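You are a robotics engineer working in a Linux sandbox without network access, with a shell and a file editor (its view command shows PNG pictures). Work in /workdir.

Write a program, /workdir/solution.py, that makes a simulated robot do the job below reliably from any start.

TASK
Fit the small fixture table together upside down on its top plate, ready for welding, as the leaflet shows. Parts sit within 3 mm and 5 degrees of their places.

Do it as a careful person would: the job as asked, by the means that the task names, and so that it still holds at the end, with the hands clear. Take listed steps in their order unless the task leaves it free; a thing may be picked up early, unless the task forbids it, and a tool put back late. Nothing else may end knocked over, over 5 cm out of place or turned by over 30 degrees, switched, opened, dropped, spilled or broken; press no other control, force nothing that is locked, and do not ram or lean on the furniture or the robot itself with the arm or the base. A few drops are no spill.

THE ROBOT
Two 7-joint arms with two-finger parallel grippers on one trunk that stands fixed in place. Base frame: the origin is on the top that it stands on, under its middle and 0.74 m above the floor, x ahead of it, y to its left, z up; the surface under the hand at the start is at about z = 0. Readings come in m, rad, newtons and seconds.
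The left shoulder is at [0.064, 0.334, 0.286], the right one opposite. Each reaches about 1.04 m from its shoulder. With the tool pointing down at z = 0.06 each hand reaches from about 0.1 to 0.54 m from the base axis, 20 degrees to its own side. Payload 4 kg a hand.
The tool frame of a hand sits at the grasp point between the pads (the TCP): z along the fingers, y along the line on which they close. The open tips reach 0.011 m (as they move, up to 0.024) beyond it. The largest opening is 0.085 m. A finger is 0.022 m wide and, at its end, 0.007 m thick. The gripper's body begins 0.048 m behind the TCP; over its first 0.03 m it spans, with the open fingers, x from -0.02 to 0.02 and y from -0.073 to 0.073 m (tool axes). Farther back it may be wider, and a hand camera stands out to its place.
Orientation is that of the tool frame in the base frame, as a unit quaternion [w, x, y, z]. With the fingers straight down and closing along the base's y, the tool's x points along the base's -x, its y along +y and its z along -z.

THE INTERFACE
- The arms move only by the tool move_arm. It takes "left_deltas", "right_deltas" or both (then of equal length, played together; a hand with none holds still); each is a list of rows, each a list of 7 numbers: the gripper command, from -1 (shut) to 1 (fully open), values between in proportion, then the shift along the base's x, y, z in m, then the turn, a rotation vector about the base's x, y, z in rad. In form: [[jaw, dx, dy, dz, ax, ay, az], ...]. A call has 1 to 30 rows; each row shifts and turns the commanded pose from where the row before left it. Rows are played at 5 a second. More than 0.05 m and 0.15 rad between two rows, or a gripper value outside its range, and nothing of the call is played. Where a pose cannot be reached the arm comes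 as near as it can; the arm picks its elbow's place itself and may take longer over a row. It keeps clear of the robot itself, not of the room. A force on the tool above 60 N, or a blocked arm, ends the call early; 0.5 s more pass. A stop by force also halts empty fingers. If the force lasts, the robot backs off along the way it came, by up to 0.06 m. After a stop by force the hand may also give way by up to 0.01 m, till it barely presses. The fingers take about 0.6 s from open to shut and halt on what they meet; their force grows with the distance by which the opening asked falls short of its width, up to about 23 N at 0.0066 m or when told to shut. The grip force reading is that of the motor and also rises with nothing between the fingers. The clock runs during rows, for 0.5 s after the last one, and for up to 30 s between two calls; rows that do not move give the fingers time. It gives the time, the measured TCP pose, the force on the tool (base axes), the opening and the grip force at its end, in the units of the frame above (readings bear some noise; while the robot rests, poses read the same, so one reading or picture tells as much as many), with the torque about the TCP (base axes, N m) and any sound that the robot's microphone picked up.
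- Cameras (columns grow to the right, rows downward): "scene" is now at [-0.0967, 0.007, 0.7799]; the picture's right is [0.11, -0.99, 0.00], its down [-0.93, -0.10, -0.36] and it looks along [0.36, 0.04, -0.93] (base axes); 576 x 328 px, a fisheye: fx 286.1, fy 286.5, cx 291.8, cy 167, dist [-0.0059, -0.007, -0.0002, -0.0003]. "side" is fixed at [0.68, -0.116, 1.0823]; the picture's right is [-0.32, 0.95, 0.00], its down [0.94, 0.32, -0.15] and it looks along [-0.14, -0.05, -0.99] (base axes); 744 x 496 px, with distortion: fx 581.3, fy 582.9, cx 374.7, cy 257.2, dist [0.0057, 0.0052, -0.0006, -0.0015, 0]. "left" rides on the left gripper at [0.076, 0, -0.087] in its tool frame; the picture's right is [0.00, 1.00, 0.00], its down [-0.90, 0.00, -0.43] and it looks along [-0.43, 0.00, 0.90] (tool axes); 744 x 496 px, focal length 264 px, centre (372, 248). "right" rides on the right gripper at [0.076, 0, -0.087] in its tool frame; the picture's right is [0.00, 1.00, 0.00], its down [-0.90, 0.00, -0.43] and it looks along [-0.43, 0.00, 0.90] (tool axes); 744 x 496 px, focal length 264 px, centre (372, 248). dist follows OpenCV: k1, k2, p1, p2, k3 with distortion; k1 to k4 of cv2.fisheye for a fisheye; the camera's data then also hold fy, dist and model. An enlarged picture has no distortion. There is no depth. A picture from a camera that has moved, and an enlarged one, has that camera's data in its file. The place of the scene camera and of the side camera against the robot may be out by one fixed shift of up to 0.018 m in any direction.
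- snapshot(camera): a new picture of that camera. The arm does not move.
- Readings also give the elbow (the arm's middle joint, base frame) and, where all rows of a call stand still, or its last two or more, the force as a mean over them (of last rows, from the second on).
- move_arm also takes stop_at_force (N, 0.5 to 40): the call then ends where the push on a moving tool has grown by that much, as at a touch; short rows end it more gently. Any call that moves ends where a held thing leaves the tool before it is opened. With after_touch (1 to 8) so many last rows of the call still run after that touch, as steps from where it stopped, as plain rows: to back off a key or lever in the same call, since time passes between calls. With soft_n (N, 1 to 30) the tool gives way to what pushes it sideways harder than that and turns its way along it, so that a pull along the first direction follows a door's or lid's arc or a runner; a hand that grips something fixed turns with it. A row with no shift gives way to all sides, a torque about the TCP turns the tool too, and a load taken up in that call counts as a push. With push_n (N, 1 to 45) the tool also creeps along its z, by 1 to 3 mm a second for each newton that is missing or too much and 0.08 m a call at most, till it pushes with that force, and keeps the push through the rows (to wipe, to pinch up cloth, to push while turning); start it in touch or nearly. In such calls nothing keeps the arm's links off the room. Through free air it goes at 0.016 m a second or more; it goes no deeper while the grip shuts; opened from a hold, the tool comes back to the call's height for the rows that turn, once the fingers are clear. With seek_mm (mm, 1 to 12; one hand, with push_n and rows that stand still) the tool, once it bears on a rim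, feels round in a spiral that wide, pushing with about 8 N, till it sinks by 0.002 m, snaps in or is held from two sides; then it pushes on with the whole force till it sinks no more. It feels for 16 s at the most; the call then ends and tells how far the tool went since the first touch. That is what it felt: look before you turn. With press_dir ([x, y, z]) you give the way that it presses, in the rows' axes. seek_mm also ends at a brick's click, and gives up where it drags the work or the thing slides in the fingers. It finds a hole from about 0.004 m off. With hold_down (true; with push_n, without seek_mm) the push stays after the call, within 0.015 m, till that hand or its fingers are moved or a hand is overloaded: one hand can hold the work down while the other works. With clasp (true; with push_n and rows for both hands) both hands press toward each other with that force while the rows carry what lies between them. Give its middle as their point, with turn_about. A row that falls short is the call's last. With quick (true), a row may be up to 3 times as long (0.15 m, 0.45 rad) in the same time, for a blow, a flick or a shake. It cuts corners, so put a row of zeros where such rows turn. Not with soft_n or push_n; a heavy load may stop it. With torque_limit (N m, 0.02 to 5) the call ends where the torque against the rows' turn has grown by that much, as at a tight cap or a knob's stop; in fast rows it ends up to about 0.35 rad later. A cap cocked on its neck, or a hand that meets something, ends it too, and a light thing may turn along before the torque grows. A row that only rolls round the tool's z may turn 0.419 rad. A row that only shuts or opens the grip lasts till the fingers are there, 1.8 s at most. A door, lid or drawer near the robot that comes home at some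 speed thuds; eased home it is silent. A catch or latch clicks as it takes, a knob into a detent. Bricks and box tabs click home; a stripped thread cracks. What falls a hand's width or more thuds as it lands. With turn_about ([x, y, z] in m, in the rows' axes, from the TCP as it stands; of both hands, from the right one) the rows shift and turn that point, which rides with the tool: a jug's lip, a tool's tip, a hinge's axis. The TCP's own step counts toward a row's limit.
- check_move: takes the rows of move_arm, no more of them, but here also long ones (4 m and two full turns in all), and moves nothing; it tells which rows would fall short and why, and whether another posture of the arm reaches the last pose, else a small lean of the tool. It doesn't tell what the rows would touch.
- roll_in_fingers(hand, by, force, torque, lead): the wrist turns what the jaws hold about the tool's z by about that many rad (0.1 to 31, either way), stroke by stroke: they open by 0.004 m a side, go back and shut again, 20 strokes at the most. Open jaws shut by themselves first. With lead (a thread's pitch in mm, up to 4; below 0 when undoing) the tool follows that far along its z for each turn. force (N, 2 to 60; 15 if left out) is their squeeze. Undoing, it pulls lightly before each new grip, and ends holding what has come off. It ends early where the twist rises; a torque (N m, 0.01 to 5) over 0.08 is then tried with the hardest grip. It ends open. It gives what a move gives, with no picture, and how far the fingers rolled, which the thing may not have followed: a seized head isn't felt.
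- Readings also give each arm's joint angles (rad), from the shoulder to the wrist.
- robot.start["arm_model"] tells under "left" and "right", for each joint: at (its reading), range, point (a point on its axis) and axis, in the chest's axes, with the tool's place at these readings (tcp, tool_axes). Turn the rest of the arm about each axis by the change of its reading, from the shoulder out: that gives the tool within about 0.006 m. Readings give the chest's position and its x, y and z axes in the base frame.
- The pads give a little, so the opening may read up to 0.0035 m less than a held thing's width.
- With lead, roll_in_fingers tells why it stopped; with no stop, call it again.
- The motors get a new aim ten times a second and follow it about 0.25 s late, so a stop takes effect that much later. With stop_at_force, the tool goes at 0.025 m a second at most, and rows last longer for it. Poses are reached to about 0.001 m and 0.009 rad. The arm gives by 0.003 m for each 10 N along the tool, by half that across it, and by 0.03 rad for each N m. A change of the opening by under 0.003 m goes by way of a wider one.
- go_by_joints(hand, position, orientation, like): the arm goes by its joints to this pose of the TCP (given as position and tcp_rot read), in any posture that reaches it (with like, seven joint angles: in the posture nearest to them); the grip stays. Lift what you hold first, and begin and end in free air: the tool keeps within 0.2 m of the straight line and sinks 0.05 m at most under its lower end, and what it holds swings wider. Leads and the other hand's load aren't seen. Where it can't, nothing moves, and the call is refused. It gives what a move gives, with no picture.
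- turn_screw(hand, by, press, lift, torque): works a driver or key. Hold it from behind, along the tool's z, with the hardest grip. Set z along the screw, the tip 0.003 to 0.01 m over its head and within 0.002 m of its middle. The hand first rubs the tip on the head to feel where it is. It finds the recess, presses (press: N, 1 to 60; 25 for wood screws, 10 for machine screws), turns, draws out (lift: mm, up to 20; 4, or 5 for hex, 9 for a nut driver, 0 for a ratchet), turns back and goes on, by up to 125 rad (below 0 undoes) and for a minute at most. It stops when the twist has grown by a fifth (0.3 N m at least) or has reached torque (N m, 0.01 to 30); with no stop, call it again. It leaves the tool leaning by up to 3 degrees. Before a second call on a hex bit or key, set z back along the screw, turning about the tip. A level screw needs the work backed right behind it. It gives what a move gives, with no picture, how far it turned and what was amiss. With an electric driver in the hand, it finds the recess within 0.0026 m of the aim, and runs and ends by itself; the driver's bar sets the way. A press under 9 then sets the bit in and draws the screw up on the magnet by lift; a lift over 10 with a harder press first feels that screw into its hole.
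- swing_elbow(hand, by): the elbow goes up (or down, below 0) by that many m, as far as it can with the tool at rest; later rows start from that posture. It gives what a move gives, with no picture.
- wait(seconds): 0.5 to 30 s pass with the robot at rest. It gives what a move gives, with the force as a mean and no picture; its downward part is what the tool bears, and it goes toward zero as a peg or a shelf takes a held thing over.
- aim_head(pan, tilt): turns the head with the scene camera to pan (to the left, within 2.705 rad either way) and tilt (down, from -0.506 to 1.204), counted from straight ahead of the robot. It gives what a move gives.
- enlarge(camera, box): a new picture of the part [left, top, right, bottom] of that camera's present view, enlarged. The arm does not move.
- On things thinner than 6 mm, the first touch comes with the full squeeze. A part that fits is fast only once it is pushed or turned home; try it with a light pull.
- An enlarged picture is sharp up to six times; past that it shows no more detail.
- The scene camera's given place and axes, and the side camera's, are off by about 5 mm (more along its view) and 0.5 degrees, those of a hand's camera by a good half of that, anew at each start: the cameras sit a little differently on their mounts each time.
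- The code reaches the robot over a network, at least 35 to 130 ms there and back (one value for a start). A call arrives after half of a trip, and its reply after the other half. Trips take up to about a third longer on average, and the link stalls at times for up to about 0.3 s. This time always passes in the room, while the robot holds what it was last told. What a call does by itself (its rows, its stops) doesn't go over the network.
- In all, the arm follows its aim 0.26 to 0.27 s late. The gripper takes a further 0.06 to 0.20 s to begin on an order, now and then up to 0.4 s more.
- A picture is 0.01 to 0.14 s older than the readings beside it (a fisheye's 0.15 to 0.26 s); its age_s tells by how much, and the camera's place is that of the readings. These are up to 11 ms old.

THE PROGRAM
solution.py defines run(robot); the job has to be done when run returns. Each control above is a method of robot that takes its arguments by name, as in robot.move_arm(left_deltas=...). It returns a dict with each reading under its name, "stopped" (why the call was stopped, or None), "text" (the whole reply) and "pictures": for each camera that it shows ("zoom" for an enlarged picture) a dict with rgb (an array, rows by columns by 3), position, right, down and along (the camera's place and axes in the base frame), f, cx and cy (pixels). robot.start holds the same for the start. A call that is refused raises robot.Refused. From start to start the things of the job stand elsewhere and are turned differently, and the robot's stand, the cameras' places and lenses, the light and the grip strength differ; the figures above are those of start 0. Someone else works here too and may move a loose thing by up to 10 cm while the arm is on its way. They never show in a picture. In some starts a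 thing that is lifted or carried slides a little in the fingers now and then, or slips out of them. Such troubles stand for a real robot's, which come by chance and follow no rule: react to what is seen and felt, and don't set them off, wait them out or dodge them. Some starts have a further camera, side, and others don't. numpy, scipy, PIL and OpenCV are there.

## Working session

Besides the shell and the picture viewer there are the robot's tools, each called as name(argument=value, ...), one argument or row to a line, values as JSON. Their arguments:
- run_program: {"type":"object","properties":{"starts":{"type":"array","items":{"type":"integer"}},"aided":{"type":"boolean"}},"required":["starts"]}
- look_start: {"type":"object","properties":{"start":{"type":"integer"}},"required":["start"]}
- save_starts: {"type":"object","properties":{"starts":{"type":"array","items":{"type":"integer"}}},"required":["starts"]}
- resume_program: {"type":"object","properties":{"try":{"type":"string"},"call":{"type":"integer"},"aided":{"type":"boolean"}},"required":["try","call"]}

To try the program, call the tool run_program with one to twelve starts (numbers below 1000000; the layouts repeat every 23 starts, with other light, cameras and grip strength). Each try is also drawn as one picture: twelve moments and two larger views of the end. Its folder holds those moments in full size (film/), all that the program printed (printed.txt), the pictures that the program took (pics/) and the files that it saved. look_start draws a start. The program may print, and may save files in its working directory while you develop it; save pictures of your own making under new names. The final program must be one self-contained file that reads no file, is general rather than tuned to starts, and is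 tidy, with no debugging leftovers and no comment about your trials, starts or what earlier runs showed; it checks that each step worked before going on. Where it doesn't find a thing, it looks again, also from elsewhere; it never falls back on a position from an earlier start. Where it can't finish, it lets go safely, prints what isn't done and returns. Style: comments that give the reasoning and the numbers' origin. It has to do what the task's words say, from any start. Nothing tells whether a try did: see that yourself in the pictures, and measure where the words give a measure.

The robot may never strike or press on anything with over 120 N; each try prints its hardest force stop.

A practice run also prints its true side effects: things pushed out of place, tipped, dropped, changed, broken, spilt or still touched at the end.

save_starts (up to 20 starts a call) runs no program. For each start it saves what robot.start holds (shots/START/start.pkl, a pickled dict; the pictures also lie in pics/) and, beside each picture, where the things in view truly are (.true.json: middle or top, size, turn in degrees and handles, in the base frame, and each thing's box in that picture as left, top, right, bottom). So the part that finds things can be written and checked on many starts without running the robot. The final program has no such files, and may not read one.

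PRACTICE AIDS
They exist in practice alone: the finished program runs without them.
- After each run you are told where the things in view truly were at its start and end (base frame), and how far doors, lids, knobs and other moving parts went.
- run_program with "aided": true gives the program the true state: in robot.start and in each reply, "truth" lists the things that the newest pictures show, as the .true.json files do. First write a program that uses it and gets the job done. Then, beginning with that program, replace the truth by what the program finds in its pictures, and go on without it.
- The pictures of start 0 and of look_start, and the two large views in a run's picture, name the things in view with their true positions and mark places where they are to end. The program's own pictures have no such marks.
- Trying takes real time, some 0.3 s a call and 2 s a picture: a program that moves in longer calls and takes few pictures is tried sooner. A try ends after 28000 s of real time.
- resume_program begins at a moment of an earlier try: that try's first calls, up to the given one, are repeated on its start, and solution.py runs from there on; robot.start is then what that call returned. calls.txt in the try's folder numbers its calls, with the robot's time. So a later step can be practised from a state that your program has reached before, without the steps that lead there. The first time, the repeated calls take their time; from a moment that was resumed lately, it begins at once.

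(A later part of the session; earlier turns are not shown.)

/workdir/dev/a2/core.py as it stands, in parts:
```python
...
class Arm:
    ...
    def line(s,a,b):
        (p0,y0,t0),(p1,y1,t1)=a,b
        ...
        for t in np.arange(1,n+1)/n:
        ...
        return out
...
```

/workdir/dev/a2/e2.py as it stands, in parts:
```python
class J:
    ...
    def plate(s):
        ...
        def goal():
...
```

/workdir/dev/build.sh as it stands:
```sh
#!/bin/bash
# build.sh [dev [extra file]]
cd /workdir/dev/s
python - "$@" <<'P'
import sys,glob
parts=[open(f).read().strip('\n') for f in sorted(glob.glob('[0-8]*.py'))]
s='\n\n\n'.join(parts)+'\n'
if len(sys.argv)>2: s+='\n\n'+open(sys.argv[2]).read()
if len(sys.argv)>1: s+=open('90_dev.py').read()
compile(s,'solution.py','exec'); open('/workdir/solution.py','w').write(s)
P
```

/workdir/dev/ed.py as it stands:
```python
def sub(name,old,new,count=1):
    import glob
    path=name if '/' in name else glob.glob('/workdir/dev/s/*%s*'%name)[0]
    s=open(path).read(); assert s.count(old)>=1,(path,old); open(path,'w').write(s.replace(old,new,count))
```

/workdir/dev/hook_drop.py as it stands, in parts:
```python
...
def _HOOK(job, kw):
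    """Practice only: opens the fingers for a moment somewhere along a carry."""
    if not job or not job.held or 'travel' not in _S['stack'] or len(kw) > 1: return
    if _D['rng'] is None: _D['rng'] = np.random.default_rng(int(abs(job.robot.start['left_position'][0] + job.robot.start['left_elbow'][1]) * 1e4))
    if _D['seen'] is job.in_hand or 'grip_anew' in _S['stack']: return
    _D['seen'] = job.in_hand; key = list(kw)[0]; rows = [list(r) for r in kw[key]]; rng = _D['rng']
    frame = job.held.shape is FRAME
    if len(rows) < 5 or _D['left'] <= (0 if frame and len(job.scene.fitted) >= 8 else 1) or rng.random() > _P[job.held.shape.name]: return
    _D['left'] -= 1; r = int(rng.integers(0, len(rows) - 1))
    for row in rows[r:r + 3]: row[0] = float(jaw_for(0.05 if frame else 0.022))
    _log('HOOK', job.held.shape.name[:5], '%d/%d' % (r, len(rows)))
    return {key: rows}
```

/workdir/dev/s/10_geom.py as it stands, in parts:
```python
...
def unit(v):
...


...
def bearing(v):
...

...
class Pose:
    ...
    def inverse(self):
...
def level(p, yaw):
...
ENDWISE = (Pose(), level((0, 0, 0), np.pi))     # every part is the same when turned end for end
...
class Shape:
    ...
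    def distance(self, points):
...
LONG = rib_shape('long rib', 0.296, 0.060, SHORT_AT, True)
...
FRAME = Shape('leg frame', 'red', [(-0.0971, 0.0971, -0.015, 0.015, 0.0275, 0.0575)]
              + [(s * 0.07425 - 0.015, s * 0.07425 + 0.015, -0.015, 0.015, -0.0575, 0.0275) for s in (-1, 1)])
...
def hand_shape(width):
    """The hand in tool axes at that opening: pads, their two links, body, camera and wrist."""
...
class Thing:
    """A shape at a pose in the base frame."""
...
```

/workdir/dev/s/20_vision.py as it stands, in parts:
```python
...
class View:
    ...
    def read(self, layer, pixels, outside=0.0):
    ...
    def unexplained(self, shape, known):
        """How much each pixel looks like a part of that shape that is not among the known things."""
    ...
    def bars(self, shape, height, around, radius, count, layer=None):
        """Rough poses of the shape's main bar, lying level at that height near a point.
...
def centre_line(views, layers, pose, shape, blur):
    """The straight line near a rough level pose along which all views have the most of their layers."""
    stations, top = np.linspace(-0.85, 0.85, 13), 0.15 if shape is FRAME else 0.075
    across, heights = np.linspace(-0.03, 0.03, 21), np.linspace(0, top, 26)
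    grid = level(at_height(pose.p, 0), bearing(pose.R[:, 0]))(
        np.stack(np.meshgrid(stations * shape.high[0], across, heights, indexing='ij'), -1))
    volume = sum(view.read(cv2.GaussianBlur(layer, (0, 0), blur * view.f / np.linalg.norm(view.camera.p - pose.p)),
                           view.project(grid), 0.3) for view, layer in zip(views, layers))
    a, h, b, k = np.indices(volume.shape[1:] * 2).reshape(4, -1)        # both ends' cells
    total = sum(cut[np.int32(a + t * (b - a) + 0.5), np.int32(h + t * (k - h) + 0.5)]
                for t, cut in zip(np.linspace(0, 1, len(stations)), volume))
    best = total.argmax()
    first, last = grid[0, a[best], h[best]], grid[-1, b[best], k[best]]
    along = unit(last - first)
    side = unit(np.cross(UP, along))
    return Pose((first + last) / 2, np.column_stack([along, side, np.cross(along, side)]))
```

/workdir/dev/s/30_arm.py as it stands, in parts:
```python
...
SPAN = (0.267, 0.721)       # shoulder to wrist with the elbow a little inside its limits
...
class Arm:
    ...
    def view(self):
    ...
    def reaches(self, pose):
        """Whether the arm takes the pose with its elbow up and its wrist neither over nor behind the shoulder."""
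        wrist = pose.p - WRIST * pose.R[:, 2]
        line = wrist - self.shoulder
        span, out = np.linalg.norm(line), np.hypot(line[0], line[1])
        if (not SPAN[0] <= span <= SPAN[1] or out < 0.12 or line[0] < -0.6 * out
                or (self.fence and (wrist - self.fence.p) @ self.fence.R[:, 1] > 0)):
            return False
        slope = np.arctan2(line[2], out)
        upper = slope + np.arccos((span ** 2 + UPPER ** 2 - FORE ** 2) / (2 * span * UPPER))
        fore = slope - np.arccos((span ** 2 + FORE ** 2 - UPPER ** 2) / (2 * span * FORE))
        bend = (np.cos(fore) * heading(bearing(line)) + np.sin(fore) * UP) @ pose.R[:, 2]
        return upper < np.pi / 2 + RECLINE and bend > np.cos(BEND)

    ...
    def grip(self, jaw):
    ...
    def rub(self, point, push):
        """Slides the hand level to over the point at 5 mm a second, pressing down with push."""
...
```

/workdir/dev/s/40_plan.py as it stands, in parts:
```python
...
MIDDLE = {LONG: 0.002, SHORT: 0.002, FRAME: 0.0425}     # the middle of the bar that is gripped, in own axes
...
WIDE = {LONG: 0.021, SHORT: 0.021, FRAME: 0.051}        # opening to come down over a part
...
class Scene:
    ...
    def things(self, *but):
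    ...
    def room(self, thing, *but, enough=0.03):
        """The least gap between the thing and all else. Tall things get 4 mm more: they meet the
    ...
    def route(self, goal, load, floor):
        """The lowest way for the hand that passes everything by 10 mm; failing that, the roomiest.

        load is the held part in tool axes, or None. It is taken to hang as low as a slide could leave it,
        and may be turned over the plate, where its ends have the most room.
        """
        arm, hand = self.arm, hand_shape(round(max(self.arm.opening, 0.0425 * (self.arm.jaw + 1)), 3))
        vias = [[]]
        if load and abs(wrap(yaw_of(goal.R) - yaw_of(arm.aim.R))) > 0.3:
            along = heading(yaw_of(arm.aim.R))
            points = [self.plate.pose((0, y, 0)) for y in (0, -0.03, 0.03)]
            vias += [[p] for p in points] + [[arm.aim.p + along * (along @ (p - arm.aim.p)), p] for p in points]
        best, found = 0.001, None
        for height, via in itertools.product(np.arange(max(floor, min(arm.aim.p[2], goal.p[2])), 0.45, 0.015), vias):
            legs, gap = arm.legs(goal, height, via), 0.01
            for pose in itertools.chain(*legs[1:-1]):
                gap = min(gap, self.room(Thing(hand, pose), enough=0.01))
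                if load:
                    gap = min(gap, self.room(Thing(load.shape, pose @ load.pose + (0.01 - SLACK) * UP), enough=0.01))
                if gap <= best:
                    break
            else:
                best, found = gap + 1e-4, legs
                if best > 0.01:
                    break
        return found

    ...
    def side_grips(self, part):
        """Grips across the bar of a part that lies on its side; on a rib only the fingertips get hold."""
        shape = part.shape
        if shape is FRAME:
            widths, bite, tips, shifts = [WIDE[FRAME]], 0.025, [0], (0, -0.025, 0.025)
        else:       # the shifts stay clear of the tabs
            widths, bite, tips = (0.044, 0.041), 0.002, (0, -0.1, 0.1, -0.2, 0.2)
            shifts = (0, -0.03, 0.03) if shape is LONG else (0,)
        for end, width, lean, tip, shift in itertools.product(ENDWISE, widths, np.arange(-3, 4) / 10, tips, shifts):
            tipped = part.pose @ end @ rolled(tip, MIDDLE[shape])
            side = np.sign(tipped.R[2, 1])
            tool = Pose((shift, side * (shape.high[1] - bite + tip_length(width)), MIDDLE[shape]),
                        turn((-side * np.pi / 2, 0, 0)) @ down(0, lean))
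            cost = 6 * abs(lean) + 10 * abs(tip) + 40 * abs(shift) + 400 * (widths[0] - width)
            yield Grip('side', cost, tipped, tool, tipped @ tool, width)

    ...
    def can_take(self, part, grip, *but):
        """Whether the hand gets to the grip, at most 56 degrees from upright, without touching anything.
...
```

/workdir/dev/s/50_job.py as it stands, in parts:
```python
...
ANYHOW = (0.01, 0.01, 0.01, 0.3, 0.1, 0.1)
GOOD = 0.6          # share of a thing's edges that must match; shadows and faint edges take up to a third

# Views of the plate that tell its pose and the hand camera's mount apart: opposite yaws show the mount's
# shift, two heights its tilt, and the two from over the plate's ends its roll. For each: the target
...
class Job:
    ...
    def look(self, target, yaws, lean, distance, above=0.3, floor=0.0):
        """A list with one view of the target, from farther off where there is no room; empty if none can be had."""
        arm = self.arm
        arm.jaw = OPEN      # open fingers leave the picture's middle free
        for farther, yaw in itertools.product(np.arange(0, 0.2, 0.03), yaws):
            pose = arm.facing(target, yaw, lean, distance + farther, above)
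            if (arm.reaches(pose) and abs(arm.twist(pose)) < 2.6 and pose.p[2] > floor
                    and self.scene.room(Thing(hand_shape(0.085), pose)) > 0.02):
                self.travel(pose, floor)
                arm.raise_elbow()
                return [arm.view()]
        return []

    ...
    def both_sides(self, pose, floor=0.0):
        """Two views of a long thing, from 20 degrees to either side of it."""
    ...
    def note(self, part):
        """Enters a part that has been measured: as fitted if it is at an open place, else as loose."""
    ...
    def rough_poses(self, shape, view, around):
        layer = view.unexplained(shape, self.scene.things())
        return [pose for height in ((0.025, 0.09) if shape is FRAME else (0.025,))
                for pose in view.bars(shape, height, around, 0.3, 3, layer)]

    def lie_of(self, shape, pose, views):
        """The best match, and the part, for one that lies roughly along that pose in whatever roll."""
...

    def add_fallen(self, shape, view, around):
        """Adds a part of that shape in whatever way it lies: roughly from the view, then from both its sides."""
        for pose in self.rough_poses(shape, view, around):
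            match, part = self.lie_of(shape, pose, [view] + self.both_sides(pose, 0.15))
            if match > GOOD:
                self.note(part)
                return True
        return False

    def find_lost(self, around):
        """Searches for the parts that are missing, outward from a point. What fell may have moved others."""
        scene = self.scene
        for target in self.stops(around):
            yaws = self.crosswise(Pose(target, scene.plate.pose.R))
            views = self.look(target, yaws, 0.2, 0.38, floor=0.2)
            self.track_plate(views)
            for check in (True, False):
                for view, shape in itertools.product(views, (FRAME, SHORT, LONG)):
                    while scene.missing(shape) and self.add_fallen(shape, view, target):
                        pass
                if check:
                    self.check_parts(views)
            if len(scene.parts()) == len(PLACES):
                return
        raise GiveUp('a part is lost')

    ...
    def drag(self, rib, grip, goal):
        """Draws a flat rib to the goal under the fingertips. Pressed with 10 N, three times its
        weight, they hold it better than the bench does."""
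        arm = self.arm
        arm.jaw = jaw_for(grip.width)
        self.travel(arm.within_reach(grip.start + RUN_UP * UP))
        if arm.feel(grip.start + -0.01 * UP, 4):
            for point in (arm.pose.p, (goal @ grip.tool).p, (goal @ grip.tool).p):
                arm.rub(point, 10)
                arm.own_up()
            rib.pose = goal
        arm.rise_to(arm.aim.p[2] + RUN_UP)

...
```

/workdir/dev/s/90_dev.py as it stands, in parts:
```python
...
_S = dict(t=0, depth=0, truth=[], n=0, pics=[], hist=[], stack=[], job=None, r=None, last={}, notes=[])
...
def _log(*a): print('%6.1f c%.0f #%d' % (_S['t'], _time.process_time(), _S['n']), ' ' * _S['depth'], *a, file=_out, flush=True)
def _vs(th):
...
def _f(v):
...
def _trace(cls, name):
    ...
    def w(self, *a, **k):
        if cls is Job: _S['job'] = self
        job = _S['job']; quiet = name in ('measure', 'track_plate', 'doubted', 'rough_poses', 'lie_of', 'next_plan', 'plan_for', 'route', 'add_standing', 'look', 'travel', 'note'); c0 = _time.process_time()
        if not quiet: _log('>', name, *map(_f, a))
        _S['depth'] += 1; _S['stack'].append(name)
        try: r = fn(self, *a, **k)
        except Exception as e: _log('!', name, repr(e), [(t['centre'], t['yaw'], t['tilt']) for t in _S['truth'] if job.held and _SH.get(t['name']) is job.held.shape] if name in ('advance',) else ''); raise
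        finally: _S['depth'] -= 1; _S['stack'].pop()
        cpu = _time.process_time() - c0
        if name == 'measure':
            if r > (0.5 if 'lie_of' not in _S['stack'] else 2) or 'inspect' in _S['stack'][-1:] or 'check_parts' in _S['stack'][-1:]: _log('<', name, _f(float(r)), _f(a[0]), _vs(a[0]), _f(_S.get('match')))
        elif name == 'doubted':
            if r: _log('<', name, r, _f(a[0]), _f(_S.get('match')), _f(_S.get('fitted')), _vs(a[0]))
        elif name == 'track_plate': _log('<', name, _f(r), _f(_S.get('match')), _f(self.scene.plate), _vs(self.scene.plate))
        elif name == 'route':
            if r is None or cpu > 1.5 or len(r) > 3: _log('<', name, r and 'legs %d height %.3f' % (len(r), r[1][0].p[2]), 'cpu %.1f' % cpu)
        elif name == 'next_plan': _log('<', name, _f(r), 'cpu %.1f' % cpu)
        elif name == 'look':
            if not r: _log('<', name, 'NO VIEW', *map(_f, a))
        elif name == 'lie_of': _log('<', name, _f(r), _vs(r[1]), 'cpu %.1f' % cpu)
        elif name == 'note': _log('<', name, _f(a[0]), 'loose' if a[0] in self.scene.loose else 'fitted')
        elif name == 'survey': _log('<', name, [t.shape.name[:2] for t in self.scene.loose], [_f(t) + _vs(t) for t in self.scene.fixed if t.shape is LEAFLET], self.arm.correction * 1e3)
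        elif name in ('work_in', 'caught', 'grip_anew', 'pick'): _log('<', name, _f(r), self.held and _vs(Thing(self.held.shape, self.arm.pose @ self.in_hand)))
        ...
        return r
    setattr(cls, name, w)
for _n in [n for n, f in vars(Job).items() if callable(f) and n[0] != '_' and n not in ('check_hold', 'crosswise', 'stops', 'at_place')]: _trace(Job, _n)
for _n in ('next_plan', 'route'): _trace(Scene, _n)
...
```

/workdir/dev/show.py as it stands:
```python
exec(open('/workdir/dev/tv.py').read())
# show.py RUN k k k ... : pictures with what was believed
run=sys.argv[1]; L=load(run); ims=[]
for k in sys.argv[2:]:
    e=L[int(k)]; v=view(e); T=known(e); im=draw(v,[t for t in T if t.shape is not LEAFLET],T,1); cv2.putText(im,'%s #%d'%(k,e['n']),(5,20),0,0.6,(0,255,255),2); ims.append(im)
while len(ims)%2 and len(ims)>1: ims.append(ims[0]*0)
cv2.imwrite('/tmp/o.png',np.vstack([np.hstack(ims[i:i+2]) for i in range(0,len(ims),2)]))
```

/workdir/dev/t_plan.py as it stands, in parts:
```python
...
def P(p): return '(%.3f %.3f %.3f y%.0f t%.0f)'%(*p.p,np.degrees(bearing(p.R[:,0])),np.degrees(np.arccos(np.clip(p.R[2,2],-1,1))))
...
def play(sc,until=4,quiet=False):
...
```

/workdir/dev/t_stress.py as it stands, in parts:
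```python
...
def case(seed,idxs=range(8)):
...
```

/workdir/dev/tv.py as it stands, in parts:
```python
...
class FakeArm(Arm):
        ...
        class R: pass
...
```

```bash
cd /workdir; grep -A6 "> drag" runs/021_start9/trace.txt | grep -E "> drag|move" | cut -c1-190; grep -h "lie_of.*leg" runs/021_start20/trace.txt runs/021_start21/trace.txt | cut -c1-150; python dev/show.py 021_start20 49 50 51 52
```

```text
 948.3 c205 #503    > drag long rib@(0.4590 0.2491 0.0049 y-0.1 t99) [face cost 0.00 tool-tilt 9 roll 81] (0.4591 0.2671 0.0049 y179.9 t99)
 953.5 c205 #505       move ['stop_at_force'] pos-aim [ 0.1 -0.1  8. ] z 27.7 F [0.7 0.  0.7] o 50.1 stopped in row 11 (left hand): the force 
 954.4 c205 #506       move ['push_n'] pos-aim [-0.   0.3 -0.2] z 27.5 F [-0.7 -1.7  9.9] o 50.8  
 958.9 c205 #507       move ['push_n'] pos-aim [ 1.5  0.8 -2.9] z 24.6 F [ 2.8 -0.3  8.1] o 50.8  
 959.9 c205 #508       move ['push_n'] pos-aim [ 0.5  0.3 -0.1] z 24.5 F [2.9 1.1 8.6] o 50.8  
 994.2 c216 #530    > drag long rib@(0.4593 0.2508 0.0049 y0.1 t99) [face cost 0.00 tool-tilt 9 roll 81] (0.4593 0.2668 0.0049 y-180.0 t99)
1000.0 c216 #532       move ['stop_at_force'] pos-aim [-4.6 -1.1  6.9] z 26.6 F [-0.2 -0.2  1.5] o 50.2 stopped in row 11 (left hand): the force 
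1000.9 c216 #533       move ['push_n'] pos-aim [ 0.1  0.4 -0.1] z 26.5 F [-1.3 -1.6  8.7] o 50.7  
1004.0 c216 #534       move ['push_n'] pos-aim [ 2.   0.7 -1.6] z 24.9 F [ 2.6 -0.   9. ] o 50.5  
1005.2 c216 #535       move ['push_n'] pos-aim [-0.1  0.5 -0.3] z 24.6 F [ 1.9 -0.   8.6] o 50.5  
1106.0 c255 #587    > drag long rib@(0.4604 0.2653 0.0020 y0.1 t90) [face cost 0.00 tool-tilt 0 roll 90] (0.4604 0.2734 0.0020 y-179.9 t90)
1111.3 c255 #589       move ['stop_at_force'] pos-aim [ 0.8 -0.7  7.6] z 25.1 F [ 0.4 -0.9  1.1] o 50.3 stopped in row 11 (left hand): the force 
1112.2 c255 #590       move ['push_n'] pos-aim [-0.1  0.4 -0.2] z 24.9 F [-0.4 -1.1  8.4] o 50.9  
1114.7 c255 #591       move ['push_n'] pos-aim [ 2.8  0.9 -0.4] z 24.5 F [ 4.6 -1.  10.6] o 50.5  
1115.9 c255 #592       move ['push_n'] pos-aim [0.4 0.3 0.1] z 24.6 F [ 3.8 -0.5  9.5] o 50.9  
 464.6 c45 #278     < lie_of 0.31 leg frame@(0.5302 0.2922 0.0951 y-0.8 t87) vs truth [ 0.5 43.8 37.1] yaw -1.8 tilt 86.6/0 cpu 4.4
 480.2 c51 #285     < lie_of 0.28 leg frame@(0.5433 0.3422 0.0266 y19.7 t46) vs truth [-13.4  -6.  -31.4] yaw 18.7 tilt 45.9/0 cpu 5.9
 497.1 c57 #293     < lie_of 0.92 leg frame@(0.5298 0.3357 0.0584 y1.1 t0) vs truth [0.2 0.3 0.4] yaw 0.1 tilt 0.3/0 cpu 6.0
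 573.8 c68 #335     < lie_of 0.92 leg frame@(0.4419 0.2154 0.0608 y125.9 t2) vs truth [ 0.5 -0.4  0.8] yaw -0.1 tilt 2.0/2 cpu 7.2
 617.5 c76 #357     < lie_of 0.93 leg frame@(0.4449 0.2120 0.0607 y126.1 t2) vs truth [-0.1 -0.1  0.7] yaw 0.1 tilt 2.0/2 cpu 6.2
 568.7 c69 #346     < lie_of 0.93 leg frame@(0.3540 0.2856 0.0577 y170.2 t0) vs truth [-0.1  0.6 -0.3] yaw 0.2 tilt 0.3/0 cpu 6.4
```

View /tmp/o.png

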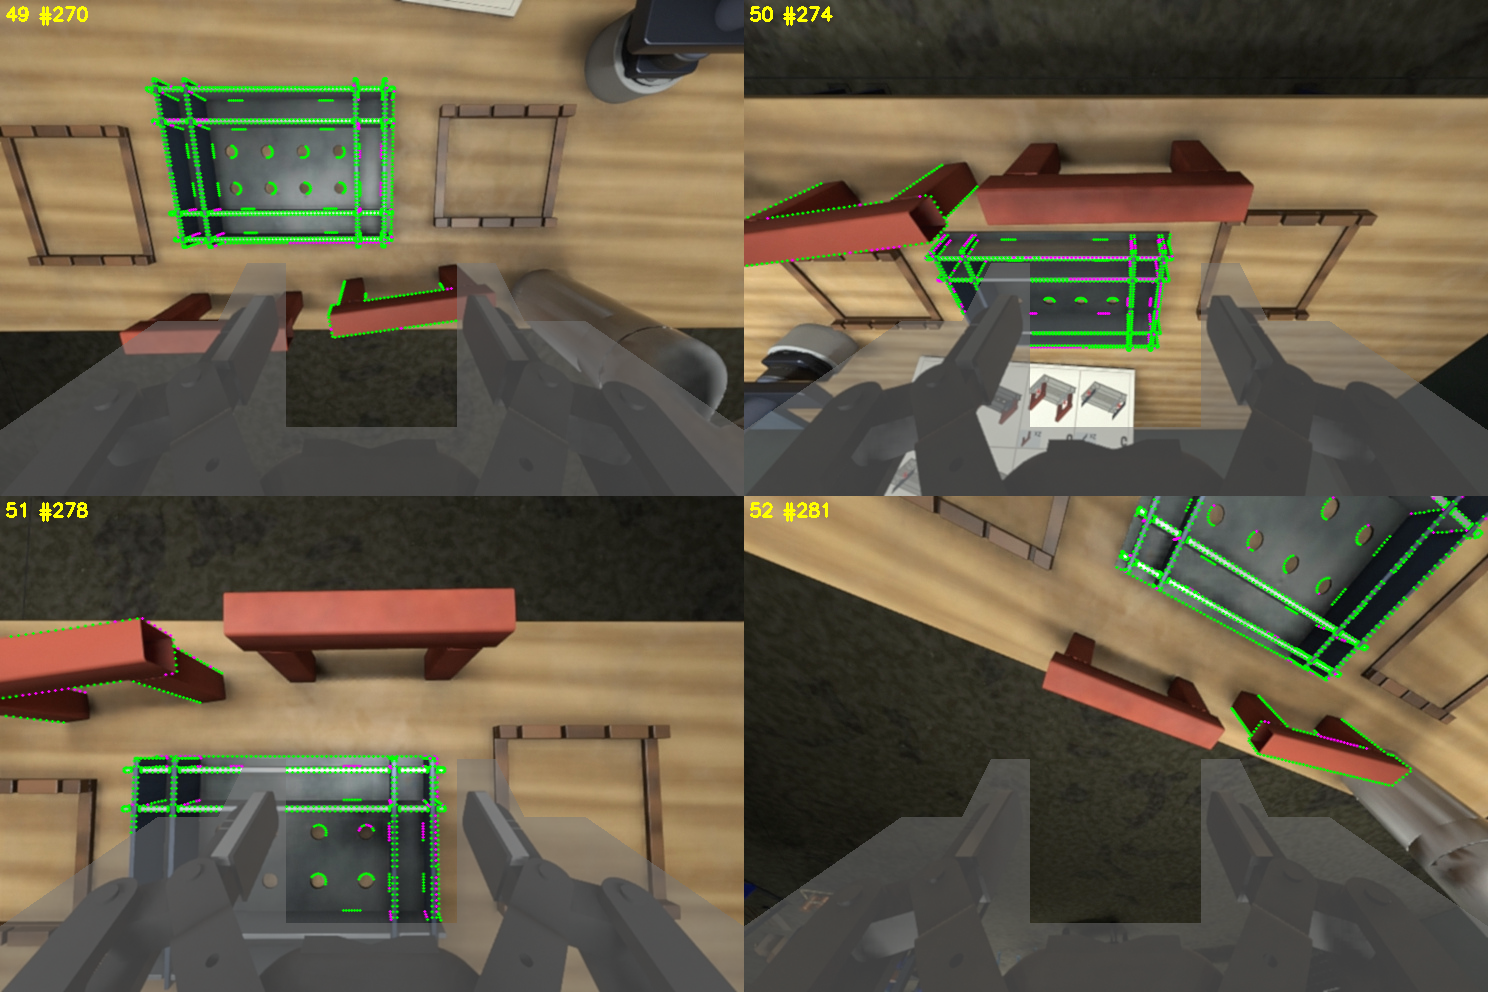

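```bash
cd /workdir; python - <<'E'
exec(open('/workdir/dev/ed.py').read())
sub('vision','''    stations, top = np.linspace(-0.85, 0.85, 13), 0.15 if shape is FRAME else 0.075
    across, heights = np.linspace(-0.03, 0.03, 21), np.linspace(0, top, 26)
''','''    stations, size = np.linspace(-0.85, 0.85, 13), 2 if shape is FRAME else 1
    across, heights = size * np.linspace(-0.03, 0.03, 21), size * np.linspace(0, 0.075, 26)
''')
s=open('/workdir/dev/s/50_job.py').read()
old=s[s.index('    def add_fallen('):s.index('    def find_lost(')]
new='''    def add_fallen(self, shape, view, around):
        """Adds a part of that shape in whatever way it lies: roughly from the view, then from both its sides.

        A middling match may have only one edge right, so it is looked at once more, and the others are tried too.
        """
        best, found = GOOD, None
        for pose in self.rough_poses(shape, view, around):
            for _ in range(2 if best < SURE else 0):
                match, part = self.lie_of(shape, pose, [view] + self.both_sides(pose, 0.15))
                if match > best:
                    best, found = match, part
                if not GOOD - 0.1 < match < SURE:
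                    break
                pose = level(part.pose((0, 0, MIDDLE[shape])), bearing(part.pose.R[:, 0]))
        if found:
            self.note(found)
        return found

'''
sub('job',old,new)
sub('job','''GOOD = 0.6          # share of a thing's edges that must match; shadows and faint edges take up to a third
''','''GOOD = 0.6          # share of a thing's edges that must match; shadows and faint edges take up to a third
SURE = 0.75         # a share that a wrong pose does not reach
''')
sub('job','''        layer = view.unexplained(shape, self.scene.things())
        return [pose for height in ((0.025, 0.09) if shape is FRAME else (0.025,))
                for pose in view.bars(shape, height, around, 0.3, 3, layer)]
''','''        layer = view.unexplained(shape, self.scene.things())
        return [pose for height in ((0.025, 0.09) if shape is FRAME else (0.025,))
                for pose in view.bars(shape, height, around, 0.3, 3, layer)
                if all(thing.shape.distance(thing.pose.inverse()([pose.p])) > 0 for thing in self.scene.fixed)]
''')
sub('job','''                    and self.scene.room(Thing(hand_shape(0.085), pose)) > 0.02):''','''                    and self.scene.room(Thing(hand_shape(0.085), pose)) > 0.02 and self.scene.route(pose, None, floor)):''')
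sub('plan','''        load is the held part in tool axes, or None. It is taken to hang as low as a slide could leave it,
        and may be turned over the plate, where its ends have the most room.
''','''        load is the held part in tool axes, or None. It is taken to hang as low as a slide could leave it,
        and may be turned over the plate, where its ends have the most room. What is too tall to be
        passed over is passed by way of the plate.
''')
sub('plan','''        best, found = 0.001, None
        for height, via in itertools.product(np.arange(max(floor, min(arm.aim.p[2], goal.p[2])), 0.45, 0.015), vias):
''','''        best, found, heights = 0.001, None, np.arange(max(floor, min(arm.aim.p[2], goal.p[2])), 0.45, 0.015)
        for height, via in [*itertools.product(heights, vias), *itertools.product(heights, [[self.plate.pose.p]])]:
''')
sub('arm','''        span, out = np.linalg.norm(line), np.hypot(line[0], line[1])
        if (not SPAN[0] <= span <= SPAN[1] or out < 0.12 or line[0] < -0.6 * out
''','''        span, out = np.linalg.norm(line), np.hypot(line[0], line[1])
        nearest = span if line[2] > 0 else out      # a wrist below the shoulder has to be able to rise past it
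        if (nearest < SPAN[0] or span > SPAN[1] or out < 0.12 or line[0] < -0.6 * out
''')
sub('job','''        """Draws a flat rib to the goal under the fingertips. Pressed with 10 N, three times its
        weight, they hold it better than the bench does."""''','''        """Draws a flat rib to the goal under the fingertips. Pressed with 14 N, over four times its
        weight, they hold it better than the bench does; the fingers give by 3 mm before it follows."""''')
sub('job','''            for point in (arm.pose.p, (goal @ grip.tool).p, (goal @ grip.tool).p):
                arm.rub(point, 10)
''','''            end = (goal @ grip.tool).p + 0.003 * unit(goal.p - rib.pose.p)
            for point in (arm.pose.p, end, end):
                arm.rub(point, 14)
''')
sub('plan','''            widths, bite, tips, shifts = [WIDE[FRAME]], 0.025, [0], (0, -0.025, 0.025)
        else:       # the shifts stay clear of the tabs
            widths, bite, tips = (0.044, 0.041), 0.002, (0, -0.1, 0.1, -0.2, 0.2)
            shifts = (0, -0.03, 0.03) if shape is LONG else (0,)
        for end, width, lean, tip, shift in itertools.product(ENDWISE, widths, np.arange(-3, 4) / 10, tips, shifts):
''','''            sizes, tips, shifts = ((0.051, 0.025), (0.041, 0.024), (0.041, 0.015)), 0.2, (0, -0.025, 0.025)
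        else:       # the shifts stay clear of the tabs
            sizes, tips, shifts = ((0.044, 0.002), (0.041, 0.002)), 0.1, (0, -0.03, 0.03) if shape is LONG else (0,)
        leans, tips = np.arange(-3, 4) / 10, np.arange(-2, 3) * tips
        for end, (rank, (width, bite)), lean, tip, shift in itertools.product(ENDWISE, enumerate(sizes), leans, tips, shifts):
''')
sub('plan','400 * (widths[0] - width)','1.2 * rank')
E
cat dev/t_plan.py dev/t_case.py; cat > /tmp/a.py <<'E'
exec(open('/workdir/dev/t_stress.py').read().split("if __name__")[0])
for seed in (405, 424, 426, 448, 463, 465, 470, 477, 485, 487, 503, 517):
    run,idx,sc,part=case(seed,range(8,10)); p0=P(part.pose); c0=time.process_time()
    n=sum(sc.can_take(part,g) for g in sc.side_grips(part))
    ok,out=play(sc,10,True)
    print(seed,run,idx,p0,'grips',n,ok,' '.join(out),'cpu %.0f'%(time.process_time()-c0),flush=True)
E
timeout 560 python /tmp/a.py
```

```text
exec(open('/workdir/dev/tv.py').read())
def P(p): return '(%.3f %.3f %.3f y%.0f t%.0f)'%(*p.p,np.degrees(bearing(p.R[:,0])),np.degrees(np.arccos(np.clip(p.R[2,2],-1,1))))
def setup(run,k=-1):
    L=load(run); e=L[k]; job=job_of(run,e); sc=job.scene
    sc.ground=[v for v in (view(x,e['corr']) for x in L if 'calibrate' in x['tag']) if v.camera.p[2]>0.3]
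    leaf=[t for t in sc.fixed if t.shape is LEAFLET]
    if leaf: job.arm.fence=leaf[0].pose@Pose((0,LEAFLET.high[1],0))
    return job,L
def play(sc,until=4,quiet=False):
    out=[]
    for n in range(30):
        idx=min(set(range(11))-set(sc.fitted))
        if idx>=until: return True,out
        c0=time.process_time(); pl=sc.next_plan(idx)
        if not pl: out.append('NO PLAN %d'%idx); quiet or print('  NO PLAN',idx,'cpu %.1f'%(time.process_time()-c0)); return False,out
        part=pl.part; fit_=np.linalg.norm(pl.goal.p-sc.place(idx).p)<0.001
        out.append(pl.grip.kind+('!' if fit_ else ''))
        quiet or print('  ',idx,part.shape.name,P(part.pose),pl.grip.kind,'cost %.1f'%pl.grip.cost,'->','PLACE' if fit_ else P(pl.goal),'cpu %.1f'%(time.process_time()-c0),flush=True)
        sc.forget(part); part.pose=pl.goal
        if fit_: sc.fitted[idx]=part
        else: sc.loose.append(part)
    return False,out
if __name__=='__main__':
  for run in sys.argv[1:]:
    job,L=setup(run); sc=job.scene; print(run,[P(p.pose) for p in sc.parts(LONG)],sc.missing(LONG))
    if sc.missing(LONG):
        v=[view(x) for x in L[-3:]]; pose=job.rough_poses(LONG,v[0],sc.plate.pose.p)[0]; job.note(job.lie_of(LONG,pose,v)[1])
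    play(sc)
exec(open('/workdir/dev/t_stress.py').read().split("if __name__=='__main__':\n    lo")[0])
ims=[]
_np=Scene.next_plan
for seed in [int(a) for a in sys.argv[1:] if a.isdigit()]:
    Scene.next_plan=_np
    run,idx,sc,part=case(seed,range(8,10) if 'frames' in sys.argv else range(8)); print(seed,run,idx,P(part.pose)); a=plot(sc,part)
    cnt=[0]
    def np_(s,i):
        cnt[0]+=1
        return _np(s,i) if cnt[0]<7 else None
    Scene.next_plan=np_
    play(sc,4 if idx<4 else 8 if idx<8 else 10); im=np.vstack([a[100:600],plot(sc,part)[100:600]])[:,100:600].copy(); cv2.putText(im,str(seed),(5,25),0,0.8,(0,0,0),2); ims.append(im)
cv2.imwrite('/tmp/o.png',np.hstack(ims))Traceback (most recent call last):
  File "/tmp/a.py", line 1, in <module>
    exec(open('/workdir/dev/t_stress.py').read().split("if __name__")[0])
    ~~~~^^^^^^^^^^^^^^^^^^^^^^^^^^^^^^^^^^^^^^^^^^^^^^^^^^^^^^^^^^^^^^^^^
  File "<string>", line 1
    exec(open('/workdir/dev/t_plan.py').read().split("
                                                     ^
SyntaxError: unterminated string literal (detected at line 1)
```

```bash
cd /workdir; sed -i "1s/.*/exec(open('\/workdir\/dev\/t_stress.py').read().split(\"if __name__=='__main__':\\\\n    lo\")[0])/" /tmp/a.py; head -1 /tmp/a.py; cp /tmp/a.py dev/t_fr.py; timeout 570 python dev/t_fr.py
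```

```text
exec(open('/workdir/dev/t_stress.py').read().split("if __name__=='__main__':\n    lo")[0])
405 020_start12 8 (0.442 0.286 0.039 y-16 t117) grips 173 True side top! top! cpu 1
424 020_start6 8 (0.492 0.288 0.043 y156 t122) grips 150 True side top! top! cpu 1
426 020_start9 8 (0.522 0.300 0.015 y1 t90) grips 18 True side top! top! cpu 1
448 020_start6 9 (0.289 0.274 0.035 y6 t111) grips 80 True side top! cpu 0
463 020_start10 9 (0.288 0.249 0.039 y-172 t117) grips 60 True side top! cpu 0
465 020_start12 8 (0.523 0.308 0.034 y-10 t111) grips 252 True side top! top! cpu 1
470 020_start2 9 (0.287 0.289 0.047 y-176 t88) grips 0 True top side top! top! cpu 1
477 020_start12 9 (0.332 0.293 0.034 y-5 t111) grips 168 True side top! cpu 1
485 020_start8 9 (0.524 0.276 0.037 y-178 t114) grips 240 True side top! cpu 1
487 020_start10 9 (0.294 0.282 0.048 y169 t88) grips 10 True side top! cpu 0
503 019_start22 8 (0.341 0.276 0.037 y30 t114) grips 80 True side top! top! cpu 0
517 020_start1 9 (0.255 0.277 0.040 y169 t90) grips 10 True side top! cpu 0
```

```bash
cd /workdir; python - <<'E'
exec(open('/workdir/dev/ed.py').read())
sub('/workdir/dev/hook_drop.py',"r = int(rng.integers(0, len(rows) - 1))","r = int(rng.integers(1, min(17, len(rows) - 1)))")
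sub('/workdir/dev/hook_drop.py',"""    _log('HOOK', job.held.shape.name[:5], '%d/%d' % (r, len(rows)))
""","""    _log('HOOK', job.held.shape.name[:5], '%d/%d' % (r, len(rows)))
    if len(rows) < 30: rows = (rows[:r + 3] + [[-1.0] + [0.0] * 6] * 3)[:30]
""")
sub('/workdir/dev/s/90_dev.py',"'crosswise', 'stops', 'at_place')","'crosswise', 'stops', 'at_place', 'measure_from')")
sub('/workdir/dev/s/90_dev.py',"""            if r > (0.5 if 'lie_of' not in _S['stack'] else 2) or""","""            if 'measure_anew' in _S['stack']: pass
            elif r > (0.5 if 'lie_of' not in _S['stack'] else 2) or""")
sub('/workdir/dev/s/90_dev.py',"""        elif name == 'doubted':""","""        elif name == 'measure_anew': _log('<', name, _f(r), _f(a[0]), _vs(a[0]))
        elif name == 'doubted':""")
sub('/workdir/dev/s/90_dev.py',"'measure', 'track_plate',","'measure', 'measure_anew', 'track_plate',")
E
dev/build.sh dev /workdir/dev/hook_drop.py; (timeout 1500 python dev/t_stress.py 520 620 frames > /tmp/s1.txt 2>&1 &)
```

```text
(no output)
```

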